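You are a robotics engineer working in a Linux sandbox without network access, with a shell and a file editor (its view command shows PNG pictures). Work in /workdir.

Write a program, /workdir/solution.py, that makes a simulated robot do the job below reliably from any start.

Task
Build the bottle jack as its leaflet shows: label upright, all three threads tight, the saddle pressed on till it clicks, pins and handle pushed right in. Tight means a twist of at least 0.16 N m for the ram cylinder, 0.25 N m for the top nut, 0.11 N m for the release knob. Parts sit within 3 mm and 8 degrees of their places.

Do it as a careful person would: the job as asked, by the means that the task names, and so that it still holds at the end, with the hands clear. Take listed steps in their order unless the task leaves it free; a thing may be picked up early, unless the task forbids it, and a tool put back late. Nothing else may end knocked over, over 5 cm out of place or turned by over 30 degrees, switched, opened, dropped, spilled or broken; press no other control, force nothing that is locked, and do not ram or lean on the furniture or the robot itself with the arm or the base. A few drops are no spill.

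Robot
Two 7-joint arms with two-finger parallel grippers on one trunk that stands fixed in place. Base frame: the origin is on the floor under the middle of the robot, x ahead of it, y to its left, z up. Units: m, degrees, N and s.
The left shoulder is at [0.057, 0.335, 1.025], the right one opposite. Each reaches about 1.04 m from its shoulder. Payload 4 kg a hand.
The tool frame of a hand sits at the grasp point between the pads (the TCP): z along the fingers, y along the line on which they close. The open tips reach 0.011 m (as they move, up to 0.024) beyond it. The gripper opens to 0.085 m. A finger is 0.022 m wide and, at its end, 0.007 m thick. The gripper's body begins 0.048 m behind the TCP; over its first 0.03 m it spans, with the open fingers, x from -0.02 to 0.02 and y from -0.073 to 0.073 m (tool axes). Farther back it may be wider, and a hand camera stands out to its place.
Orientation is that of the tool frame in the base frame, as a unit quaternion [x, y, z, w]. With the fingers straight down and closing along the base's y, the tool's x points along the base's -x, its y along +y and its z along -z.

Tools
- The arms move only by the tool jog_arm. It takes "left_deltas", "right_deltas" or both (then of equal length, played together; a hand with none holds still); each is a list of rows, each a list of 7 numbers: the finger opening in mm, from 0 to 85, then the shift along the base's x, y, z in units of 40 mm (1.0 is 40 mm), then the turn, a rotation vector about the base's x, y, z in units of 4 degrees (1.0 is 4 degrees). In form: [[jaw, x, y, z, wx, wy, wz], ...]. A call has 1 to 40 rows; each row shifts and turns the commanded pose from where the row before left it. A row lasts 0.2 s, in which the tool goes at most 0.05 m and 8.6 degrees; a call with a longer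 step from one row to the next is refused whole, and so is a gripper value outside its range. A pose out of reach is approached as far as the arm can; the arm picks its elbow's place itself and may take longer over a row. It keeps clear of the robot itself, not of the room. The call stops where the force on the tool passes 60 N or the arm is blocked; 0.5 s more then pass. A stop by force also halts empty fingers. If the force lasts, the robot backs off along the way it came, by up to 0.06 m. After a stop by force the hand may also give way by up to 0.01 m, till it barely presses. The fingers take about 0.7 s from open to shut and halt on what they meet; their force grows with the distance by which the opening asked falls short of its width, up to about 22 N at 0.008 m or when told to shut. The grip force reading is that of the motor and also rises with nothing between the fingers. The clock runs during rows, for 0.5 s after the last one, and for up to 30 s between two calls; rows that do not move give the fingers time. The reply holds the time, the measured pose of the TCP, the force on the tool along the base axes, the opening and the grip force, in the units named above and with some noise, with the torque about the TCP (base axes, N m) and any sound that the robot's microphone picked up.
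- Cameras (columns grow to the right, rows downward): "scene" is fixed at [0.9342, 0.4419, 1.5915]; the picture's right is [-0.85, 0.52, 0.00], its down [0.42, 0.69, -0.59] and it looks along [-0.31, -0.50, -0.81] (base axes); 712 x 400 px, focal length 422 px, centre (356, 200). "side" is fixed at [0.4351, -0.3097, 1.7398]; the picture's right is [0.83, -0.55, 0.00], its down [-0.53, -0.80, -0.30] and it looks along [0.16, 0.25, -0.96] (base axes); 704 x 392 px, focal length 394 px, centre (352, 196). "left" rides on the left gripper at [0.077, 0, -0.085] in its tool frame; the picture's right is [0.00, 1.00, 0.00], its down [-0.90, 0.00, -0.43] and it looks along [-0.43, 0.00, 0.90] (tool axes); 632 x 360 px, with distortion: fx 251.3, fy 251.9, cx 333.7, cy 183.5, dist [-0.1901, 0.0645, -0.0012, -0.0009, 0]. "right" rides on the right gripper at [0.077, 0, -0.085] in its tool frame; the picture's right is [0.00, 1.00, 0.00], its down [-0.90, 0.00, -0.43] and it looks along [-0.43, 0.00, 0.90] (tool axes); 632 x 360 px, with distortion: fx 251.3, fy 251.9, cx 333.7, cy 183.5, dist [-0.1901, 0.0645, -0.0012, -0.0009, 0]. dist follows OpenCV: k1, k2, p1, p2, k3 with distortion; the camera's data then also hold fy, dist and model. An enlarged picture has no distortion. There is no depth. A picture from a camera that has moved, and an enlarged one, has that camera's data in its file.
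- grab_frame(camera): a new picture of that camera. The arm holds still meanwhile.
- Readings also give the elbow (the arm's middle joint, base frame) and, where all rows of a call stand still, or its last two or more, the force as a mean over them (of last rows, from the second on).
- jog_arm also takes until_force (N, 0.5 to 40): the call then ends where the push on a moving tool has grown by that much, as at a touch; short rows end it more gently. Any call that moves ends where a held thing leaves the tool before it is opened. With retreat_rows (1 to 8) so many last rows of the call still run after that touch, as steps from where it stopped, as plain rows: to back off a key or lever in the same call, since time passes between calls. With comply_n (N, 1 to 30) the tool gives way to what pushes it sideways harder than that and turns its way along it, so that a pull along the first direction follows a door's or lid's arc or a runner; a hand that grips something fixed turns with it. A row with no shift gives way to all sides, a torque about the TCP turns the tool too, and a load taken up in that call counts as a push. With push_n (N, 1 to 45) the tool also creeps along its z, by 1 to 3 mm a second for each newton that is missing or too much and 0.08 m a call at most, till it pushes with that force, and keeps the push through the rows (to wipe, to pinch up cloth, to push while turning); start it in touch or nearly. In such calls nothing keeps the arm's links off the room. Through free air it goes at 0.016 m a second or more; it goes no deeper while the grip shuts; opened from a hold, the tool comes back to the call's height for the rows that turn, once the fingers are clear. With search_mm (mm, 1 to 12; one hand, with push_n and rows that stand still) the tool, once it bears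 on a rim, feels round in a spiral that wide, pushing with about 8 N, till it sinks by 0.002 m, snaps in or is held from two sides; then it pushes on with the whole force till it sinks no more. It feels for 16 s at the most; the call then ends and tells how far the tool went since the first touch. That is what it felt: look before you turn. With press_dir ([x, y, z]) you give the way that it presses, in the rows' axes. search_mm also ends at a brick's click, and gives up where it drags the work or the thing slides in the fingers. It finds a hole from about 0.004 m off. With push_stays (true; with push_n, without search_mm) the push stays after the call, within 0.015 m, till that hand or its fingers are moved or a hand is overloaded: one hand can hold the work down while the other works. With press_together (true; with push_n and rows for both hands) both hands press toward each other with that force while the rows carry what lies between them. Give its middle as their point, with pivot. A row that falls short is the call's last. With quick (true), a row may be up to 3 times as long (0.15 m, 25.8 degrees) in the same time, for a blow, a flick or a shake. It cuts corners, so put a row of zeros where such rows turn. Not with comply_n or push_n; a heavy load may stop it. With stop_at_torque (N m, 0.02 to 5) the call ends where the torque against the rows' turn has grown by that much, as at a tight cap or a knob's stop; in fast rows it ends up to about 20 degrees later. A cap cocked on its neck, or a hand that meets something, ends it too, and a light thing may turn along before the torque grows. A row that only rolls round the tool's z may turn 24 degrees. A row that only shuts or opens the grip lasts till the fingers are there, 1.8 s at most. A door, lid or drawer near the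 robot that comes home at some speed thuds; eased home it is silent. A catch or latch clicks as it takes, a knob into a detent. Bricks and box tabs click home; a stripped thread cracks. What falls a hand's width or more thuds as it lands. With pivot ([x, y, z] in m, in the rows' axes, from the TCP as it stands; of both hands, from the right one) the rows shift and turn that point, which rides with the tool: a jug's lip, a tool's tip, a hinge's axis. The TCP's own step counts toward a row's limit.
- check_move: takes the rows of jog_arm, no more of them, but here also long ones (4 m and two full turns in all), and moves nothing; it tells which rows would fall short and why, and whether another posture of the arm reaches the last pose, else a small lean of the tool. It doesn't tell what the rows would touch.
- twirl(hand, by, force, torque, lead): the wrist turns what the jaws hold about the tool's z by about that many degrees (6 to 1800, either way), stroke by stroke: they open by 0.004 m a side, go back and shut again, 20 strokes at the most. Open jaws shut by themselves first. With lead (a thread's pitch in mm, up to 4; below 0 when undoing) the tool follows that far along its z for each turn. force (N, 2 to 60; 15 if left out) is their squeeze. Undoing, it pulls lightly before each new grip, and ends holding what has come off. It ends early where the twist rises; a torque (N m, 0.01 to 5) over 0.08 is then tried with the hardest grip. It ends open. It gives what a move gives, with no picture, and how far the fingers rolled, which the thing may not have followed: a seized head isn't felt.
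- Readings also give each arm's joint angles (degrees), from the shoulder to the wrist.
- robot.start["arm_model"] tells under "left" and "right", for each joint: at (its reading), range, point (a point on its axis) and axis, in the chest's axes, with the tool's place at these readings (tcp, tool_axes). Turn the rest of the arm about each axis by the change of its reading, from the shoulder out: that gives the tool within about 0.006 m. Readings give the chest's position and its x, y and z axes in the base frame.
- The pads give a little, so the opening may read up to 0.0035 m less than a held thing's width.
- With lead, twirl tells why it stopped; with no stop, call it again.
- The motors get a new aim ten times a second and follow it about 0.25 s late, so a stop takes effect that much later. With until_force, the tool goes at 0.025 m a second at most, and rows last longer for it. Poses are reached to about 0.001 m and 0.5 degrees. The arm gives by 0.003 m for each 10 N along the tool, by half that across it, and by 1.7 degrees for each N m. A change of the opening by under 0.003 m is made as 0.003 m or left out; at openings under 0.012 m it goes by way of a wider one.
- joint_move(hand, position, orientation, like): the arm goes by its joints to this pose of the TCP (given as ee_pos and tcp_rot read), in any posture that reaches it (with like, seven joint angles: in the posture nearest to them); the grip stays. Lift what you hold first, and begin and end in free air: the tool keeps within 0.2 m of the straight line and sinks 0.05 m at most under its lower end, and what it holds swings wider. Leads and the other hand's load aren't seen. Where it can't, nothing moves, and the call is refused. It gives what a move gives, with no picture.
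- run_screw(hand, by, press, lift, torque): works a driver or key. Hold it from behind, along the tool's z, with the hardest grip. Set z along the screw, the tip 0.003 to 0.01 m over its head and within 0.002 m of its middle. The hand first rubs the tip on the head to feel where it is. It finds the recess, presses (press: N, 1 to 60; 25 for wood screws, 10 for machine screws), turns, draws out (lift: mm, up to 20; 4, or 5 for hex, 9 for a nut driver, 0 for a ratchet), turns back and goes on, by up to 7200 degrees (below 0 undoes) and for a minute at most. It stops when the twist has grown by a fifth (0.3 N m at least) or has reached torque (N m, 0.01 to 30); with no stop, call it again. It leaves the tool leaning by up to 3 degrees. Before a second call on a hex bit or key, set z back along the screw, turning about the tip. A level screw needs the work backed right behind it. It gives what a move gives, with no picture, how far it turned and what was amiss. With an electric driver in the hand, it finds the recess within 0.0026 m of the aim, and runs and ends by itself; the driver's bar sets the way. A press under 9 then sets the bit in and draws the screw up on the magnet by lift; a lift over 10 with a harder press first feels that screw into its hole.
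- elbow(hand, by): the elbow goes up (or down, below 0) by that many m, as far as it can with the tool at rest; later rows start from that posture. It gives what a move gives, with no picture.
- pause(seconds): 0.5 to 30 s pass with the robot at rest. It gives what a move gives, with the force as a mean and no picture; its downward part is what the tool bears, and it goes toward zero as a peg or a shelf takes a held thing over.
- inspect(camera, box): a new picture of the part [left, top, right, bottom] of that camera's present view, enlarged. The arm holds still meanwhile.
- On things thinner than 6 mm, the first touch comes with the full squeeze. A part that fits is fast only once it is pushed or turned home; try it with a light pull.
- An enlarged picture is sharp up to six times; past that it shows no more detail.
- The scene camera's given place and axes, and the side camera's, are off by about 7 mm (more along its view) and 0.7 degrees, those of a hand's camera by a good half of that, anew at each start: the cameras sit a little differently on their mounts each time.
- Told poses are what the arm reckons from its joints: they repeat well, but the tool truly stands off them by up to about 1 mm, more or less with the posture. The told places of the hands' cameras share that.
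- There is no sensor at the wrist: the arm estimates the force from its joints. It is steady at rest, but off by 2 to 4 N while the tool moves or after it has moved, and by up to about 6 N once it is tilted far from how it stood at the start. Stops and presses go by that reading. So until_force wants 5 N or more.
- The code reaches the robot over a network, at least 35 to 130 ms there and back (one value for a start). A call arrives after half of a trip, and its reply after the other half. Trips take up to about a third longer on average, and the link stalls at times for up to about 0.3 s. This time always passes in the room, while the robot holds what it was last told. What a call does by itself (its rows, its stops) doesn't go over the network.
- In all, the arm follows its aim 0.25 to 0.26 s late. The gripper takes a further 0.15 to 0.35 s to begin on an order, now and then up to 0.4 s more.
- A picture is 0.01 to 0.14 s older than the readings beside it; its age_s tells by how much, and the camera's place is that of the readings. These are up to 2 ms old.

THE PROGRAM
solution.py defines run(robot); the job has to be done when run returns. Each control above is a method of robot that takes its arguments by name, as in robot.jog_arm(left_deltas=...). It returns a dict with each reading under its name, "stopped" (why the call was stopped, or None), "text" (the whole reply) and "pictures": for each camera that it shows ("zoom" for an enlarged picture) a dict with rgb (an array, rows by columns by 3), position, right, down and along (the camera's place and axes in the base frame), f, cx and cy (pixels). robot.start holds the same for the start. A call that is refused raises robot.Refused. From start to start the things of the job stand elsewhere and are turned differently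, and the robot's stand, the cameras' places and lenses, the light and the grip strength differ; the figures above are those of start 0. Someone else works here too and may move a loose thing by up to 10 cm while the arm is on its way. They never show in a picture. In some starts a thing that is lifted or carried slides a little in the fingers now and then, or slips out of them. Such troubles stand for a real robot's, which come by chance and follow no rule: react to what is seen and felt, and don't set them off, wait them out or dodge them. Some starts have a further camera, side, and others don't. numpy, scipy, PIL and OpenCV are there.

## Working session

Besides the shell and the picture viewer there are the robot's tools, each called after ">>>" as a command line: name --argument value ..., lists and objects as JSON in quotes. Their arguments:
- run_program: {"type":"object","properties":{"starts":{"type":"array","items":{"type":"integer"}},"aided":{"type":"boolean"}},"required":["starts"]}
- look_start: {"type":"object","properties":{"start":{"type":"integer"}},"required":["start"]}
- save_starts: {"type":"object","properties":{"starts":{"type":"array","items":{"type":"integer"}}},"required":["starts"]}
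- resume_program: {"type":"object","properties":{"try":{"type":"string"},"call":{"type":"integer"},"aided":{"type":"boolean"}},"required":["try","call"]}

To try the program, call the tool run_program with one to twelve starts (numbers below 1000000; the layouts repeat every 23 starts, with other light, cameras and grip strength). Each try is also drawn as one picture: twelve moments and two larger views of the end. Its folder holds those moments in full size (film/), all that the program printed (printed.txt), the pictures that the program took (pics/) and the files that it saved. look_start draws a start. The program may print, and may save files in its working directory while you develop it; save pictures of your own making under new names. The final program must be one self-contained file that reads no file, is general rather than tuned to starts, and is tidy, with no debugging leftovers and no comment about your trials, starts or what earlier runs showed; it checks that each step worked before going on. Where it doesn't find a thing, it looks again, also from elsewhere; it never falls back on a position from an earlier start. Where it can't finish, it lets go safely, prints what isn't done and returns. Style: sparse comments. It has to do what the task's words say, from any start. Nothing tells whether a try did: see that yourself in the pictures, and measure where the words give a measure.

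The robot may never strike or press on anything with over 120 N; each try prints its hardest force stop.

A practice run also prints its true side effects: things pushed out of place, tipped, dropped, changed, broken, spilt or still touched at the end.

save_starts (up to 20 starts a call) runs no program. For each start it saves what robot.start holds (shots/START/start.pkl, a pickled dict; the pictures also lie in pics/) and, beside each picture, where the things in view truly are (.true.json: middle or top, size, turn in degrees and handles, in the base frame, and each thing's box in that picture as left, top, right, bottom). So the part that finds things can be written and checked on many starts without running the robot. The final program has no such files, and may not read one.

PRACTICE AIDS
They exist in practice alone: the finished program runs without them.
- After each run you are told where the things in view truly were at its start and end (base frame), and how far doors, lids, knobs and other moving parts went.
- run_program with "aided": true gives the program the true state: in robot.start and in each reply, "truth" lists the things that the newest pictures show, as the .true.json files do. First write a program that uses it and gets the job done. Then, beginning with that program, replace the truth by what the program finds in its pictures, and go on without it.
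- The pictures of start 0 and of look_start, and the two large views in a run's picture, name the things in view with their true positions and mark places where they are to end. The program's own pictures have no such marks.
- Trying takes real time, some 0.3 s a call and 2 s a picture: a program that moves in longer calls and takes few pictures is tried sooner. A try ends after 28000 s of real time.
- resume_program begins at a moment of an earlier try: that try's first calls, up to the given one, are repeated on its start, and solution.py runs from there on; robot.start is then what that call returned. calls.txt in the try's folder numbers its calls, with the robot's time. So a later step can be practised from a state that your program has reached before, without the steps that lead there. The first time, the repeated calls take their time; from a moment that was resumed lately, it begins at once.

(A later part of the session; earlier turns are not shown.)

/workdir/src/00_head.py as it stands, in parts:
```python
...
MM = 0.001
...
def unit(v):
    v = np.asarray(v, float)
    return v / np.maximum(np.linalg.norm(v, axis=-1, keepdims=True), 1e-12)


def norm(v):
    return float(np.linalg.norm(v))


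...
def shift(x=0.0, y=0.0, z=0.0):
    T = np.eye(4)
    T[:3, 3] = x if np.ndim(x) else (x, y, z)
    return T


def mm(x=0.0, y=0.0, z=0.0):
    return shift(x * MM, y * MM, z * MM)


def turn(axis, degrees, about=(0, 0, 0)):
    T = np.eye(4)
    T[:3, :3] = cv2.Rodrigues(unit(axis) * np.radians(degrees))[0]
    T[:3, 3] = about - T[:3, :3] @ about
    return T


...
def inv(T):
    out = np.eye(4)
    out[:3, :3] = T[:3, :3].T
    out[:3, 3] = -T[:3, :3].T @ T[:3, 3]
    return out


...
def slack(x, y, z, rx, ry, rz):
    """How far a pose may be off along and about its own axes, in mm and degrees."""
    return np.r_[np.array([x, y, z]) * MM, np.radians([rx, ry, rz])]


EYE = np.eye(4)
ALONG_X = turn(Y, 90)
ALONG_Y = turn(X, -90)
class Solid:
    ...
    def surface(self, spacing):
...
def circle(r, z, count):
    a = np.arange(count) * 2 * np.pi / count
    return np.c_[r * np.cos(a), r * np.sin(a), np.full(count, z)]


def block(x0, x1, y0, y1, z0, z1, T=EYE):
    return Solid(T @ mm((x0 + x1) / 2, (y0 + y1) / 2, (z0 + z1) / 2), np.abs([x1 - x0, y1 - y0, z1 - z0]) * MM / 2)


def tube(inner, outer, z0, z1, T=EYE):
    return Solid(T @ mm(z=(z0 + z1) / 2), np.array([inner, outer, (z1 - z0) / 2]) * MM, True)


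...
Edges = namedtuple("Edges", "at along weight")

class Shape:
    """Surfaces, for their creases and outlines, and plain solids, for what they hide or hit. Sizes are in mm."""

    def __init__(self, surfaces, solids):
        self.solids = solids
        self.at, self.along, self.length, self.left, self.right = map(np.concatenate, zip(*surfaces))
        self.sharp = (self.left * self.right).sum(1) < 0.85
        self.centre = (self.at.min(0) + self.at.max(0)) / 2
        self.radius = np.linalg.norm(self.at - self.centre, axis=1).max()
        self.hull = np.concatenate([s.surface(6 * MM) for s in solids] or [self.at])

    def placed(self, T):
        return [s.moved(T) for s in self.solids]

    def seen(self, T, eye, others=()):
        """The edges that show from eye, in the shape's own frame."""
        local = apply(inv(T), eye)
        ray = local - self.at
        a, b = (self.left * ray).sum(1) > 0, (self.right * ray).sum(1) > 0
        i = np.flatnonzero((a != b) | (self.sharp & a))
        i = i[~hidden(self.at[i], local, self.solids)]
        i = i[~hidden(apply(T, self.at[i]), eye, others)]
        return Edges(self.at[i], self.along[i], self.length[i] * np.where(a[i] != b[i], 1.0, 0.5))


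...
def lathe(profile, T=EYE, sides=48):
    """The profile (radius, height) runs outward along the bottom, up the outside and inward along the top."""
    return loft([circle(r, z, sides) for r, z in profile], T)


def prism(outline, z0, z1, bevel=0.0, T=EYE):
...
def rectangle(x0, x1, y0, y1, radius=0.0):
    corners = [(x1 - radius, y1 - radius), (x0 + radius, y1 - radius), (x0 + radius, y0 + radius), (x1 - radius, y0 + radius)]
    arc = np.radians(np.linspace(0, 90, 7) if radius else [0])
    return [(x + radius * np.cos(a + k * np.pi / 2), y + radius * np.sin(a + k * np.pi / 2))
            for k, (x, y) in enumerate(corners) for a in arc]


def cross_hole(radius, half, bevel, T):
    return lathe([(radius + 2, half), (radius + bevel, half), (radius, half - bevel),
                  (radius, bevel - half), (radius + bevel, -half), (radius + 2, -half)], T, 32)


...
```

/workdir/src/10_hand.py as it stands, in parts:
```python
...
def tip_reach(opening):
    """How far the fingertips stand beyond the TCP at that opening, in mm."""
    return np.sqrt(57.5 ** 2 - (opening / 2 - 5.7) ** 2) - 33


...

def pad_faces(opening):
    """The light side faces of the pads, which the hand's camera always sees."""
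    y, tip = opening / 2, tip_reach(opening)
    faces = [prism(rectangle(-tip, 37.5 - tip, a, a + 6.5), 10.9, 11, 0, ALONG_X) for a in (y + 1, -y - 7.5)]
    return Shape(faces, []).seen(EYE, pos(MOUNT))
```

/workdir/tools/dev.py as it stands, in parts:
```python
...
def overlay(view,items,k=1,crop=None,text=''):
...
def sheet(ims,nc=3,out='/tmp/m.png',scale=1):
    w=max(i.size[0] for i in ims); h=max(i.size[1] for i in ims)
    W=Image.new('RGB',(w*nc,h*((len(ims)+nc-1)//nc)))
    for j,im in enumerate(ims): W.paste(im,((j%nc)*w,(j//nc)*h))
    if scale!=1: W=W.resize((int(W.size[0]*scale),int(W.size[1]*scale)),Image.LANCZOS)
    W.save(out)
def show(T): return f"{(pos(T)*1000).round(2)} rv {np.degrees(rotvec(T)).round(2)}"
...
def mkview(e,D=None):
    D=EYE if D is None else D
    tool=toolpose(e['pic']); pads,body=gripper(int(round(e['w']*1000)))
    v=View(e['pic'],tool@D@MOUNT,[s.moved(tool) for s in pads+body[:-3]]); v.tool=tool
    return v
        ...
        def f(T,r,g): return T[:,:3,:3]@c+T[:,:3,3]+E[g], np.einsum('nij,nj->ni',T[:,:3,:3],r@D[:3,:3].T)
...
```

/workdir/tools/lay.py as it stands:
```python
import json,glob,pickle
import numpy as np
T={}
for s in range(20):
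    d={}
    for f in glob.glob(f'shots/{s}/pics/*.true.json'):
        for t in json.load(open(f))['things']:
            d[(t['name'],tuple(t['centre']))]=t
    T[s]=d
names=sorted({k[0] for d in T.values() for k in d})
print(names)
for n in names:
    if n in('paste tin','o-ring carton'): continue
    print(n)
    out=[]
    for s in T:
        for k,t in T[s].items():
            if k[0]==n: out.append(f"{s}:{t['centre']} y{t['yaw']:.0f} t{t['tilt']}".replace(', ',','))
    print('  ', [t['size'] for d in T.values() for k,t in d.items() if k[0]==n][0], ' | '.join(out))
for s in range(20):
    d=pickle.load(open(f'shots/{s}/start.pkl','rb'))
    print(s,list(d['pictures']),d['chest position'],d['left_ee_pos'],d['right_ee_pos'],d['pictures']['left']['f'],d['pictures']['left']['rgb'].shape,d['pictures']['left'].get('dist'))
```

View /tmp/m.png

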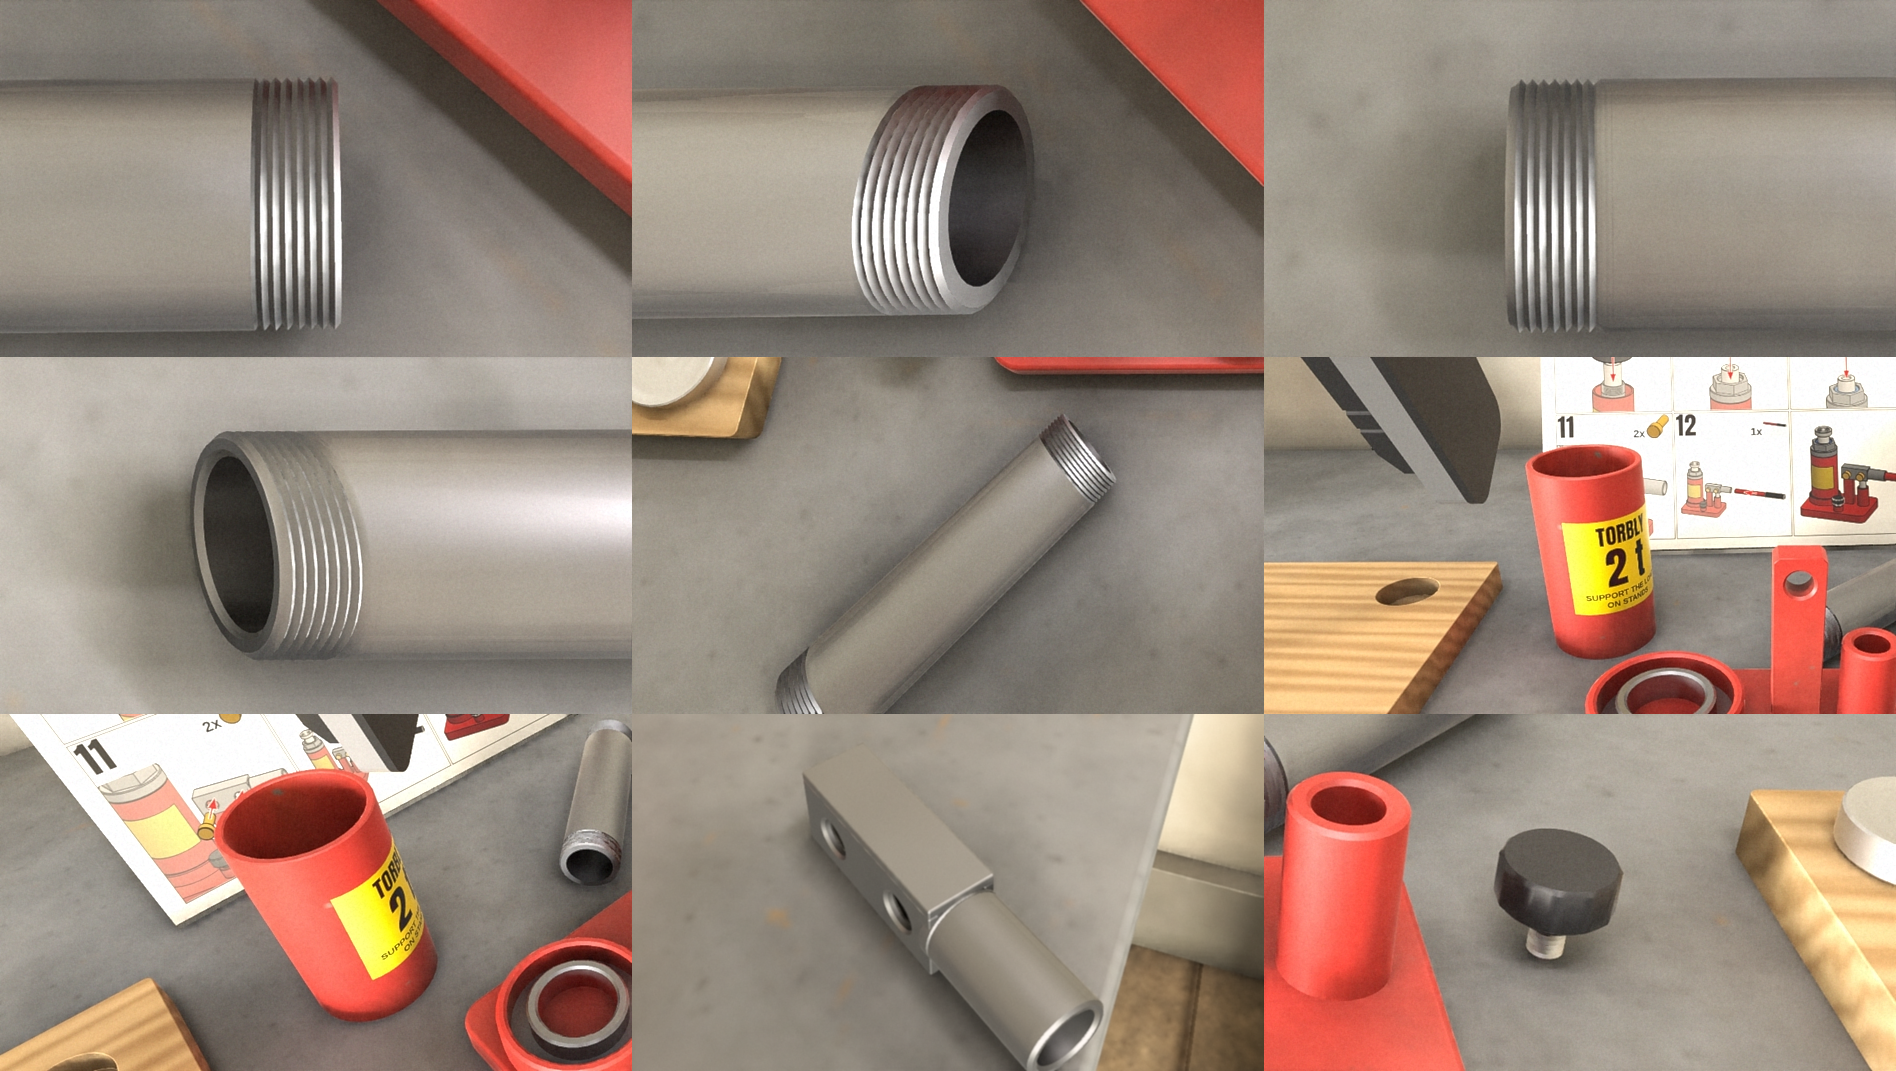

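```bash
cd /workdir; python3 - <<'E'
s=open('src/00_head.py').read()
old=s[s.index('class Shape:'):s.index('    def placed(self, T):')]
new='''class Shape:
    """Skins, for their creases and outlines, and plain solids, for what they hide or hit. Sizes are in mm."""

    def __init__(self, *pieces):
        pieces = [p for piece in pieces for p in (piece if isinstance(piece, list) else [piece])]
        self.solids = [p for p in pieces if isinstance(p, Solid)]
        skins = [p for p in pieces if not isinstance(p, Solid)]
        self.at, self.along, self.length, self.left, self.right = map(np.concatenate, zip(*skins))
        self.sharp = (self.left * self.right).sum(1) < 0.85
        self.centre = (self.at.min(0) + self.at.max(0)) / 2
        self.radius = np.linalg.norm(self.at - self.centre, axis=1).max()
        self.hull = np.concatenate([s.surface(6 * MM) for s in self.solids] or [self.at])

'''
s=s.replace(old,new)
s=s[:s.index('def cross_hole')]+'''def barrel(inner, outer, z0, z1, bevel=0.0, mouth=0.0, T=EYE):
    middle = (inner + outer) / 2 if inner else 0
    profile = [(middle, z0), (outer - bevel, z0), (outer, z0 + bevel), (outer, z1 - bevel), (outer - bevel, z1)]
    if inner:
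        profile += [(inner + mouth, z1), (inner, z1 - mouth), (inner, z0 + mouth), (inner + mouth, z0)]
    profile.append((middle, z0 if inner else z1))
    profile = [p for p, before in zip(profile, [None] + profile) if p != before]
    return [lathe(profile, T), tube(inner, outer, z0, z1, T)]


def slab(x0, x1, y0, y1, z0, z1, bevel=0.0, radius=0.0):
    return [prism(rectangle(x0, x1, y0, y1, radius), z0, z1, bevel), block(x0, x1, y0, y1, z0, z1)]


def mouth(radius, bevel, T):
    """The rim of a hole that goes down T's z axis."""
    return lathe([(radius + 2, 0), (radius + bevel, 0), (radius, -bevel), (radius, -2)], T, 32)


def cross_hole(y, z, half):
    return [mouth(5.4, 1, mm(side * half, y, z) @ turn(Y, side * 90)) for side in (-1, 1)]


def clevis_head(y, z0, z1):
    outline = [(10, -z0), (-10, -z0), (-10, 2 - z1), (-8, -z1), (8, -z1), (10, 2 - z1)]
    return [prism(outline, -6, 6, 0.4, mm(0, y) @ turn(Z, 90) @ ALONG_Y), block(-6, 6, y - 10, y + 10, z0, z1),
            *cross_hole(y, z1 - 11, 6)]


def torus(middle, thick):
    a = np.radians(np.arange(-1, 17) * 22.5)
    return [lathe(np.c_[middle + thick * np.cos(a), thick + thick * np.sin(a)]),
            tube(middle - thick, middle + thick, 0, 2 * thick)]
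'''
open('src/00_head.py','w').write(s)
s=open('src/10_hand.py').read()
s=s[:s.index('def pad_faces')]+'''def pad_faces(opening):
    """The long edges of the pads' light side faces, which the hand's camera always sees."""
    y, tip = opening / 2, tip_reach(opening)
    lines = [((y + 1.5, tip - 36), (y + 1.5, tip - 4)), ((y + 6.6, tip - 36), (y + 6.6, tip - 13)),
             ((y + 2, tip - 37), (y + 6.1, tip - 37))]
    lines = np.array([[(11, side * y, z) for y, z in line] for line in lines for side in (-1, 1)]) * MM
    at = np.linspace(lines[:, 0], lines[:, 1], 12)
    span = np.broadcast_to(lines[:, 1] - lines[:, 0], at.shape).reshape(-1, 3)
    return Edges(at.reshape(-1, 3), unit(span), np.sqrt(np.linalg.norm(span, axis=1) * 0.03) / 12)
'''
open('src/10_hand.py','w').write(s)
E
cat > src/15_shapes.py <<'E'


# ---------------------------------------------------------------- the things, each with its leading end at z = 0

BASE = Shape(slab(-60, 40, -105, 37, 0, 16, 0.6, 12), barrel(28.5, 33, 15, 31, 1.1, 1.3), barrel(16.3, 20.2, 15, 30, 0.4, 1),
             tube(20, 29, 15, 19.8), clevis_head(-54, 15, 96), barrel(7.2, 12, 15, 56, 1, 1, mm(0, -84)),
             barrel(4.1, 10, 15, 28, 0.8, 0.8, mm(-43, -44)))
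KNOB = Shape(barrel(0, 4, 0, 17, 0.6), barrel(0, 12.3, 16, 27, 0.6))
O_RING = Shape(torus(26, 2))
WIPER = Shape(torus(14.6, 2.1))
CYLINDER = Shape(barrel(12.5, 16, 0, 118, 0.9, 0.3),
                 [lathe([(16, z - 2), (16, z - 0.7), (15.2, z), (16, z + 0.7), (16, z + 2)]) for z in (10.7, 107.3)])
TANK = Shape(barrel(25, 28, 0, 100, 0.6, 0.6))
RAM = Shape(barrel(0, 12, 0, 149, 1), mouth(6, 1, mm(z=149)))
NUT = Shape(barrel(12.3, 28.3, 0, 12, 1), prism(circle(25.3, 0, 6)[:, :2], 11, 26, 0.6), tube(17.1, 22.5, 12, 26),
            mouth(17.1, 1, mm(z=26)), mouth(12.3, 0.5, mm(z=21.3)), tube(12.3, 18, 12, 21.3),
            [block(-12.6, 12.6, 18, 21.9, 12, 26, turn(Z, a)) for a in range(0, 360, 60)])
SADDLE = Shape(barrel(0, 5.8, 0, 11, 0.8), barrel(0, 18, 10, 20, 0.8))
PLUNGER = Shape(barrel(0, 7, 0, 58, 0.8), clevis_head(0, 57, 80))
LEVER = Shape(slab(-9.5, 9.5, -43.5, 14, 0, 25, 0.4), cross_hole(0, 11, 9.5), cross_hole(-30, 11, 9.5),
              barrel(8, 10.5, -81.5, -43, 0.8, 0.8, mm(z=14) @ ALONG_Y))
PIN = Shape(barrel(0, 5, 0, 31, 1), barrel(0, 8, 30, 40, 0.8))
HANDLE = Shape(barrel(5.5, 7.5, 0, 121, 0.8), barrel(0, 10, 120, 190, 1.5))


def pedestal(x, y, outer, spigot):
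    return [*barrel(0, outer, 17, 27, 0.3, T=mm(x, y)), tube(0, spigot, 27, 30, mm(x, y))]


def cradle(x0, x1, y, half, top):
    return [p for side in (-1, 1) for p in slab(x0, x1, *sorted((y + side * half, y + side * (half - 3.5))), 17, top)]


SEAL_BOARD = Shape(slab(-130, 130, -88, 88, 0, 18, 0.6, 4), pedestal(-91, -45, 27, 22.5), pedestal(-79, 52, 15.7, 11.5),
                   mouth(16.5, 0.5, mm(91, -46, 18)), mouth(12.5, 0.5, mm(8, 52, 18)))
PUMP_BOARD = Shape(slab(-125, 125, -95, 95, 0, 18, 0.6, 4), [p for y in (62, 4) for p in cradle(-92, -68, y, 9, 35)],
                   [p for x in (-65, 0, 60) for p in cradle(x - 8, x + 8, -65, 12.5, 38)],
                   mouth(7.5, 0.5, mm(39, 65, 18)), mouth(6.5, 0.5, mm(99, 66, 18)), mouth(4.5, 0.5, mm(98, 4, 18)))
E
cat > /tmp/t.py <<'E'
import sys; sys.path.insert(0,'tools')
from dev import *
import time
L=pickle.load(open('runs/007_start14/log.pkl','rb')); D=pickle.load(open('/tmp/D14.pkl','rb'))
def V(*ids): return [mkview(L[i],D[L[i]['hand']]) for i in ids]
def P(x,y,z,yaw=0): return shift(x,y,z)@turn(Z,yaw)
B2=P(.534,-.292,.74,-2); B1=P(.622,.203,.74,0)
flat=slack(3,3,1,.2,.2,2)
cases=dict(base=(BASE,P(.599,-.006,.74),(8,13,18,23,28,9,14,19,24,29),flat),knob=(KNOB,P(.62,-.142,.74),(10,15,20,25),flat),
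cyl=(CYLINDER,P(.706,-.113,.756,-48)@ALONG_X@mm(z=-59),(11,21,26,31),slack(1,3,3,2,.2,0)),tank=(TANK,P(.697,.04,.74),(12,17,22,27,32),flat),
nut=(NUT,P(.47,-.123,.74,-128),(38,44,50),flat),plunger=(PLUNGER,P(.575,-.228,.746,-2),(34,40,46),slack(3,3,2,1,1,3)),saddle=(SADDLE,P(.635,-.23,.748),(35,41,47),flat),
pin=(PIN,P(.453,-.227,.775,178)@ALONG_X@mm(z=-20),(36,42,48),slack(2,2,2,2,2,0)),handle=(HANDLE,P(.532,-.357,.778,-2)@turn(Y,88)@mm(z=-95),(33,39,45,37,43,49),slack(2,2,2,2,2,0)),
b2=(PUMP_BOARD,B2,(33,39,45,36,42,48),flat),b1=(SEAL_BOARD,B1,(51,56,61,52,57,62),flat),ram=(RAM,P(.63,.255,.746),(52,57,62,53,58,63),slack(3,3,2,1,1,0)),
oring=(O_RING,P(.53,.159,.767),(54,59,64),flat),wiper=(WIPER,P(.542,.254,.767),(55,60,65),flat),lever=(LEVER,P(.395,.041,.74,146+90)@mm(0,33),(66,67,68),flat))
if __name__=='__main__':
  ims=[]
  for k,(sh,T,ids,give) in cases.items():
    if len(sys.argv)>1 and k not in sys.argv[1:]: continue
    vs=V(*ids); t=time.time(); f=fit(sh,T,vs,give); print(k,len(sh.at),show(inv(T)@f.T),'score %.2f'%f.score,'%.2fs'%(time.time()-t))
    ims.append(overlay(vs[-1 if k not in('b1','b2','base','handle') else 2],[(sh,f.T)],text=k))
  sheet(ims,3)
E
ls /tmp/D14.pkl && python3 /tmp/t.py
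```

```text
/tmp/D14.pkl
base 7724 [ 0.04  0.51 -0.27] rv [ 0.16  0.08 -0.05] score 0.65 1.01s
knob 1104 [0.21 0.44 0.16] rv [-0.06 -0.07  0.  ] score 0.54 0.10s
cyl 5760 [ 0.56  0.26 -0.33] rv [-0.15  0.05 -0.  ] score 0.62 0.14s
tank 4800 [ 0.02  0.49 -0.1 ] rv [-0.03  0.1  -2.15] score 0.66 0.20s
nut 1660 [-0.12 -0.12  0.07] rv [ 0.07 -0.02 -0.22] score 0.56 0.14s
plunger 1838 [ 0.09  0.45 -0.02] rv [-0.14 -0.48  0.22] score 0.54 0.09s
saddle 960 [-0.63  0.54  0.32] rv [ 0.    0.01 -0.02] score 0.54 0.08s
pin 1344 [0.65 0.02 0.  ] rv [ 0.08 -0.74  0.  ] score 0.63 0.09s
handle 6624 [-2.68  1.2  -0.02] rv [ 0.29  2.18 -0.  ] score 0.68 0.23s
b2 2844 [0.17 0.31 0.36] rv [-0.04 -0.03 -0.04] score 0.63 0.38s
b1 3200 [-0.64  1.08 -0.47] rv [ 0.06  0.14 -0.28] score 0.74 0.41s
ram 3248 [ 1.28  0.95 -1.14] rv [ 0.04 -0.54 -0.  ] score 0.66 0.19s
oring 2352 [-0.33  0.18 -1.4 ] rv [-0.09 -0.04 -0.05] score 0.81 0.09s
wiper 1584 [ 0.09  0.06 -1.45] rv [ 0.    0.01 -0.01] score 0.85 0.07s
lever 2824 [-0.07  0.24 -1.91] rv [0.03 0.06 0.19] score 0.58 0.13s
```

View /tmp/m.png

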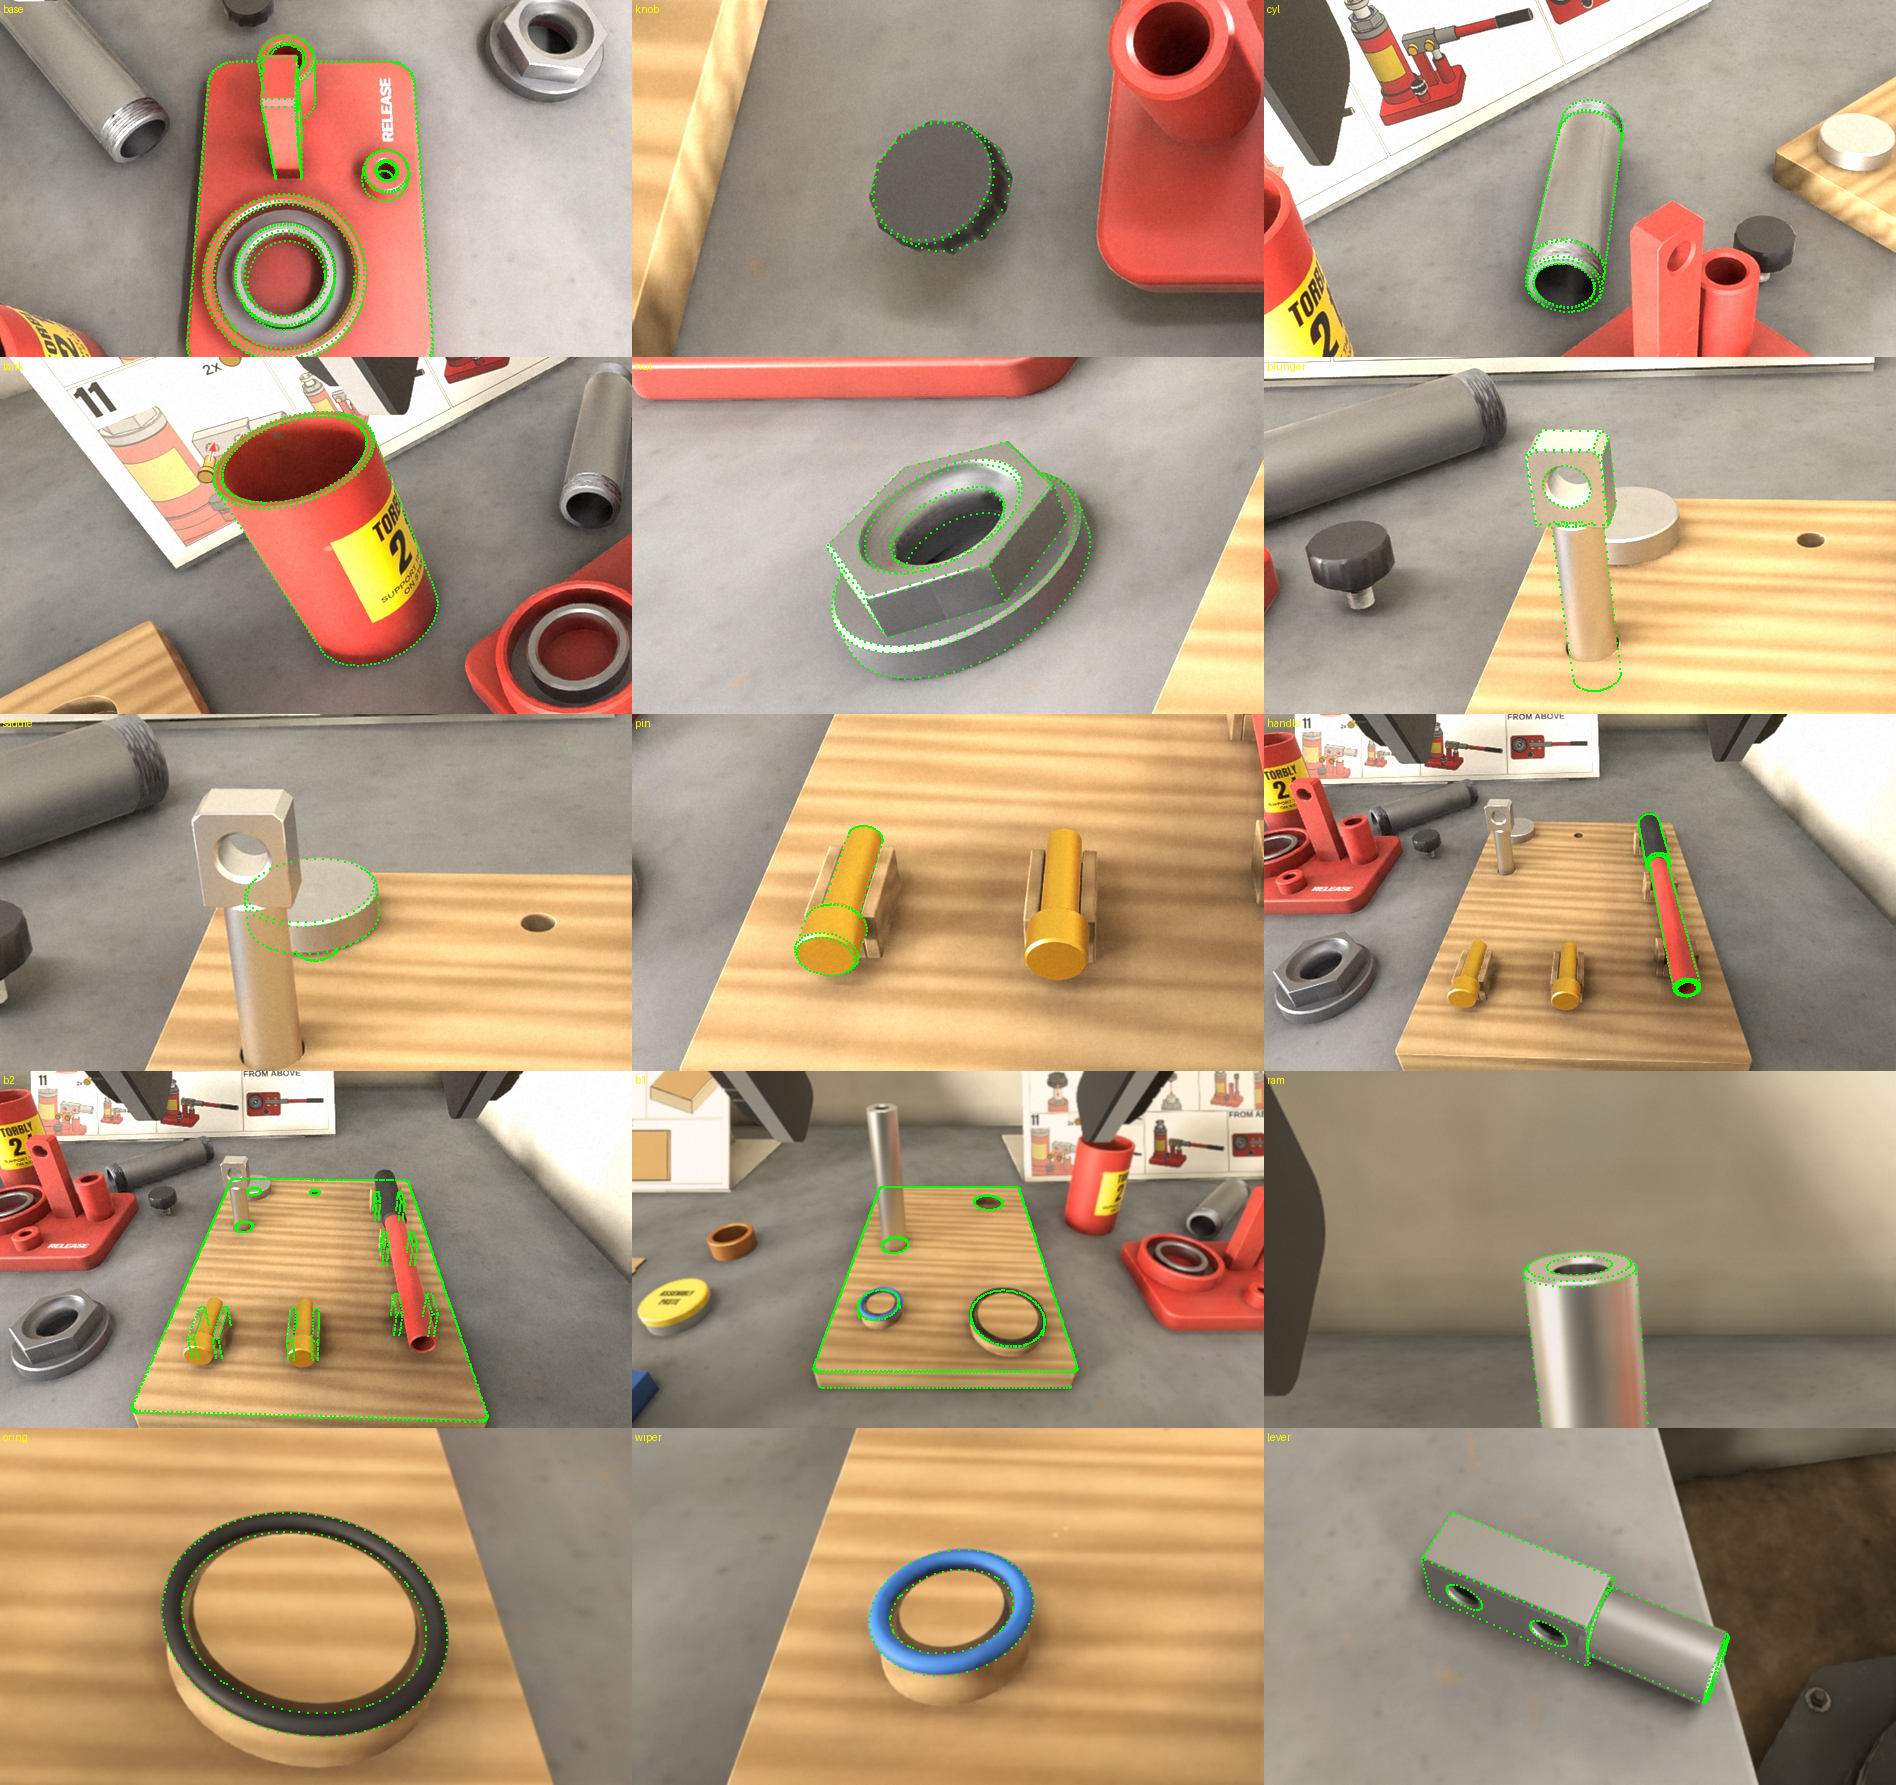

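```bash
cd /workdir; python3 - <<'E'
import sys; sys.path.insert(0,'tools')
from dev import *
ims=[]
for s,c in ((0,'scene'),(5,'scene'),(6,'side'),(12,'scene'),(13,'side'),(17,'scene')):
    d=pickle.load(open(f'shots/{s}/start.pkl','rb'))
    p=d['pictures'].get(c,d['pictures']['scene']); im=Image.fromarray(p['rgb']).resize((640,360)); ImageDraw.Draw(im).text((3,3),f'{s} {c}',fill=(255,255,0)); ims.append(im)
sheet(ims,3)
E
python3 tools/lay.py | sed -n '2,29p' | grep -A1 -E "knob|tank$|lever|saddle|nut|cylinder" | cut -c1-900
```

```text
jack saddle
   [0.036, 0.036, 0.02] 0:[0.696,-0.196,0.758] y-71 t0 | 1:[0.688,-0.269,0.758] y-83 t0 | 2:[0.699,-0.195,0.75] y-156 t0 | 3:[0.71,-0.056,0.75] y171 t0 | 4:[0.705,-0.261,0.758] y-96 t0 | 5:[0.79,-0.141,0.75] y49 t0 | 6:[0.808,-0.019,0.75] y-83 t0 | 7:[0.777,-0.261,0.758] y-81 t0 | 8:[0.623,-0.107,0.75] y-88 t0 | 9:[0.78,-0.148,0.75] y180 t0 | 10:[0.837,-0.126,0.75] y-139 t0 | 11:[0.671,-0.29,0.758] y-85 t0 | 12:[0.852,-0.148,0.75] y-2 t0 | 13:[0.653,-0.318,0.758] y-101 t0 | 14:[0.635,-0.23,0.758] y-92 t0 | 15:[0.628,-0.289,0.758] y-84 t0 | 16:[0.781,-0.098,0.75] y13 t0 | 17:[0.645,-0.208,0.758] y-79 t0 | 18:[0.722,-0.257,0.758] y-101 t0 | 19:[0.687,-0.248,0.758] y-119 t0
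oil tank
   [0.056, 0.056, 0.1] 0:[0.703,0.334,0.79] y72 t0 | 1:[0.69,-0.12,0.79] y-2 t0 | 2:[0.597,0.308,0.808] y-90 t0 | 3:[0.625,0.386,0.79] y-123 t0 | 4:[0.712,0.039,0.79] y175 t0 | 5:[0.708,0.285,0.79] y152 t0 | 6:[0.854,0.278,0.79] y-95 t0 | 7:[0.791,0.175,0.808] y-118 t0 | 8:[0.696,-0.006,0.79] y-179 t0 | 9:[0.8,-0.076,0.79] y-170 t0 | 10:[0.807,0.235,0.808] y-90 t0 | 11:[0.657,0.282,0.79] y-170 t0 | 12:[0.739,0.338,0.79] y142 t0 | 13:[0.708,-0.022,0.79] y-56 t0 | 14:[0.697,0.04,0.79] y-44 t0 | 15:[0.632,0.126,0.808] y-110 t0 | 16:[0.695,0.33,0.79] y-152 t0 | 17:[0.64,0.332,0.79] y-92 t0 | 18:[0.552,0.285,0.79] y4 t0 | 19:[0.688,-0.046,0.79] y0 t0
pump lever
   [0.096, 0.021, 0.025] 0:[0.58,-0.02,0.753] y108 t0 | 1:[0.416,-0.133,0.753] y113 t0 | 2:[0.377,-0.037,0.753] y77 t0 | 3:[0.705,0.038,0.753] y-56 t0 | 4:[0.581,-0.282,0.771] y-96 t0 | 5:[0.619,-0.338,0.771] y-83 t0 | 6:[0.639,-0.154,0.771] y-91 t0 | 7:[0.662,-0.314,0.771] y-81 t0 | 8:[0.407,-0.05,0.753] y-65 t0 | 9:[0.51,-0.097,0.753] y-106 t0 | 10:[0.54,-0.082,0.753] y-113 t0 | 11:[0.553,-0.336,0.771] y-85 t0 | 12:[0.559,-0.043,0.753] y136 t0 | 13:[0.378,-0.069,0.753] y-80 t0 | 14:[0.395,0.041,0.753] y146 t0 | 15:[0.413,-0.138,0.753] y-103 t0 | 16:[0.622,-0.254,0.771] y-84 t0 | 17:[0.531,-0.265,0.771] y-79 t0 | 18:[0.75,-0.101,0.753] y-75 t0 | 19:[0.489,-0.049,0.753] y-76 t0
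--
ram cylinder
   [0.032, 0.032, 0.118] 0:[0.503,0.049,0.756] y-70 t90 | 1:[0.672,-0.017,0.756] y-56 t90 | 2:[0.465,0.106,0.756] y10 t90 | 3:[0.437,0.054,0.756] y-136 t90 | 4:[0.404,-0.051,0.756] y-177 t90 | 5:[0.565,0.265,0.756] y164 t90 | 6:[0.577,0.006,0.756] y58 t90 | 7:[0.581,-0.12,0.756] y-129 t90 | 8:[0.647,0.382,0.756] y-12 t90 | 9:[0.532,0.083,0.756] y18 t90 | 10:[0.694,0.336,0.755] y48 t90 | 11:[0.762,-0.132,0.756] y113 t90 | 12:[0.776,0.114,0.805] y-93 t0 | 13:[0.717,-0.137,0.756] y-93 t90 | 14:[0.706,-0.113,0.756] y-48 t90 | 15:[0.477,-0.17,0.756] y-79 t90 | 16:[0.575,-0.027,0.756] y120 t90 | 17:[0.736,-0.035,0.756] y-91 t90 | 18:[0.712,0.235,0.756] y-7 t90 | 19:[0.388,0.134,0.756] y-73 t90
release knob
   [0.026, 0.026, 0.027] 0:[0.859,-0.004,0.753] y-24 t0 | 1:[0.672,-0.192,0.753] y-62 t0 | 2:[0.714,-0.123,0.753] y-145 t0 | 3:[0.426,-0.056,0.753] y135 t0 | 4:[0.685,-0.128,0.753] y163 t0 | 5:[0.539,-0.143,0.753] y-26 t0 | 6:[0.761,-0.183,0.76] y-91 t0 | 7:[0.787,-0.322,0.76] y-81 t0 | 8:[0.68,-0.077,0.753] y-46 t0 | 9:[0.581,-0.045,0.753] y-81 t0 | 10:[0.849,-0.217,0.753] y-115 t0 | 11:[0.438,-0.184,0.753] y152 t0 | 12:[0.581,-0.117,0.753] y13 t0 | 13:[0.591,-0.21,0.753] y169 t0 | 14:[0.62,-0.142,0.753] y12 t0 | 15:[0.719,-0.255,0.753] y142 t0 | 16:[0.833,-0.172,0.753] y51 t0 | 17:[0.506,-0.002,0.753] y-163 t0 | 18:[0.79,-0.333,0.753] y72 t0 | 19:[0.717,0.073,0.753] y-33 t0
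--
top nut
   [0.057, 0.057, 0.026] 0:[0.725,0.131,0.771] y-89 t0 | 1:[0.558,0.287,0.753] y10 t0 | 2:[0.457,-0.068,0.753] y98 t0 | 3:[0.604,0.188,0.771] y-86 t0 | 4:[0.4,0.038,0.753] y-19 t0 | 5:[0.636,0.069,0.771] y-80 t0 | 6:[0.478,-0.049,0.753] y-98 t0 | 7:[0.581,-0.042,0.753] y-103 t0 | 8:[0.557,0.185,0.771] y-96 t0 | 9:[0.659,0.196,0.771] y-83 t0 | 10:[0.478,0.051,0.753] y-165 t0 | 11:[0.478,-0.072,0.753] y-84 t0 | 12:[0.81,-0.008,0.753] y68 t0 | 13:[0.572,0.105,0.771] y-96 t0 | 14:[0.47,-0.123,0.753] y-128 t0 | 15:[0.725,-0.148,0.753] y-79 t0 | 16:[0.674,0.119,0.771] y-95 t0 | 17:[0.548,0.334,0.753] y-85 t0 | 18:[0.657,0.054,0.771] y-86 t0 | 19:[0.506,0.388,0.753] y-39 t0
```

View /tmp/m.png

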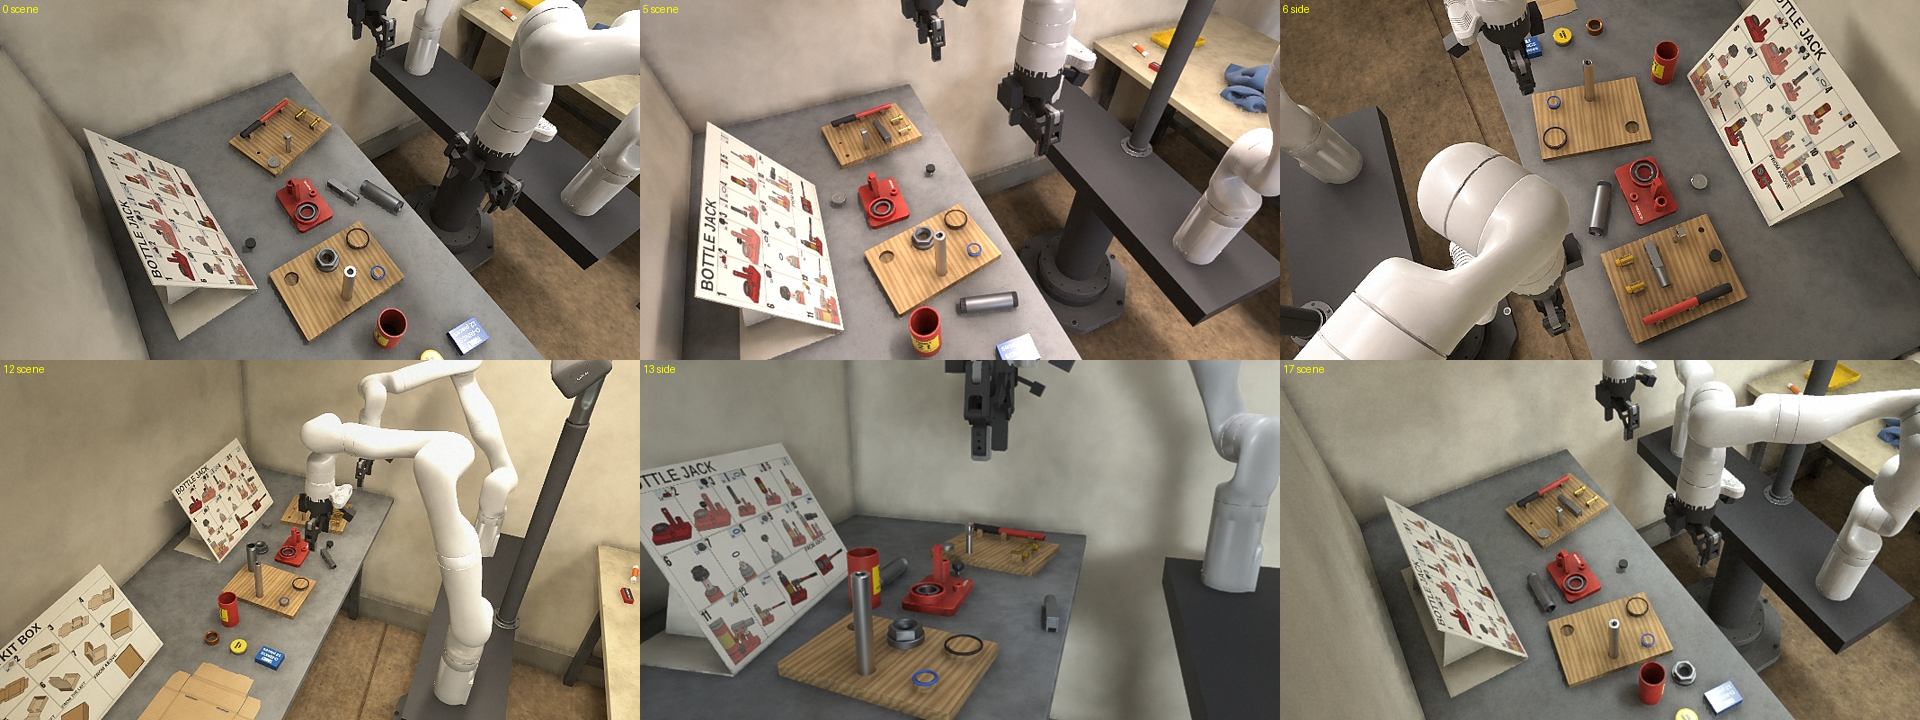

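```bash
cd /workdir; python3 - <<'E'
import json,glob,numpy as np
for s in range(20):
    d={}
    for f in glob.glob(f'shots/{s}/pics/*.true.json'):
        for t in json.load(open(f))['things']: d[t['name']+str(t['centre'][1]>0.3 if 'board' in t['name'] else '')]=t
    if 'jack base' not in d: continue
    b=np.array(d['jack base']['centre']); 
    print(s,b[:2],[(k[:9],(np.array(t['centre'])-[b[0],b[1],0]).round(3).tolist(),t['size'],t['yaw'],t['tilt']) for k,t in d.items() if any(n in k for n in('leafl','tin','carton'))] if s in(4,5,6,8,13) else sorted(set(d)-{'x'}) if s==12 else '')
E
grep -h -o "bottle jack leaflet middle[^;]*" -r runs/*/printed.txt | head -3; python3 - <<'E'
import json,glob
for f in glob.glob('/workdir/runs/0[34]*/pics/*.true.json')[:400]:
    for t in json.load(open(f))['things']:
        if 'leafl' in t['name']: print(t); raise SystemExit
E
```

```text
4 [ 0.589 -0.04 ] [('paste tin', [-0.03, 0.466, 0.749], [0.048, 0.046, 0.019], -90.0, 0)]
5 [ 0.689 -0.09 ] []
6 [0.689 0.01 ] []
7 [ 0.689 -0.09 ] 
8 [0.589 0.01 ] [('paste tin', [-0.03, 0.466, 0.749], [0.048, 0.046, 0.019], -90.0, 0)]
9 [ 0.689 -0.04 ] 
10 [ 0.689 -0.04 ] 
11 [ 0.639 -0.09 ] 
12 [ 0.689 -0.04 ] ['clevis pin', 'jack base', 'jack handle', 'jack parts boardFalse', 'jack ram', 'jack saddle', 'o-ring carton', 'oil tank', 'pump lever', 'pump plunger', 'ram cylinder', 'release knob', 'tank o-ring', 'top nut', 'wiper ring']
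13 [ 0.589 -0.09 ] []
14 [ 0.589 -0.04 ] 
15 [ 0.589 -0.14 ] 
16 [ 0.689 -0.04 ] 
19 [0.589 0.01 ] 
```

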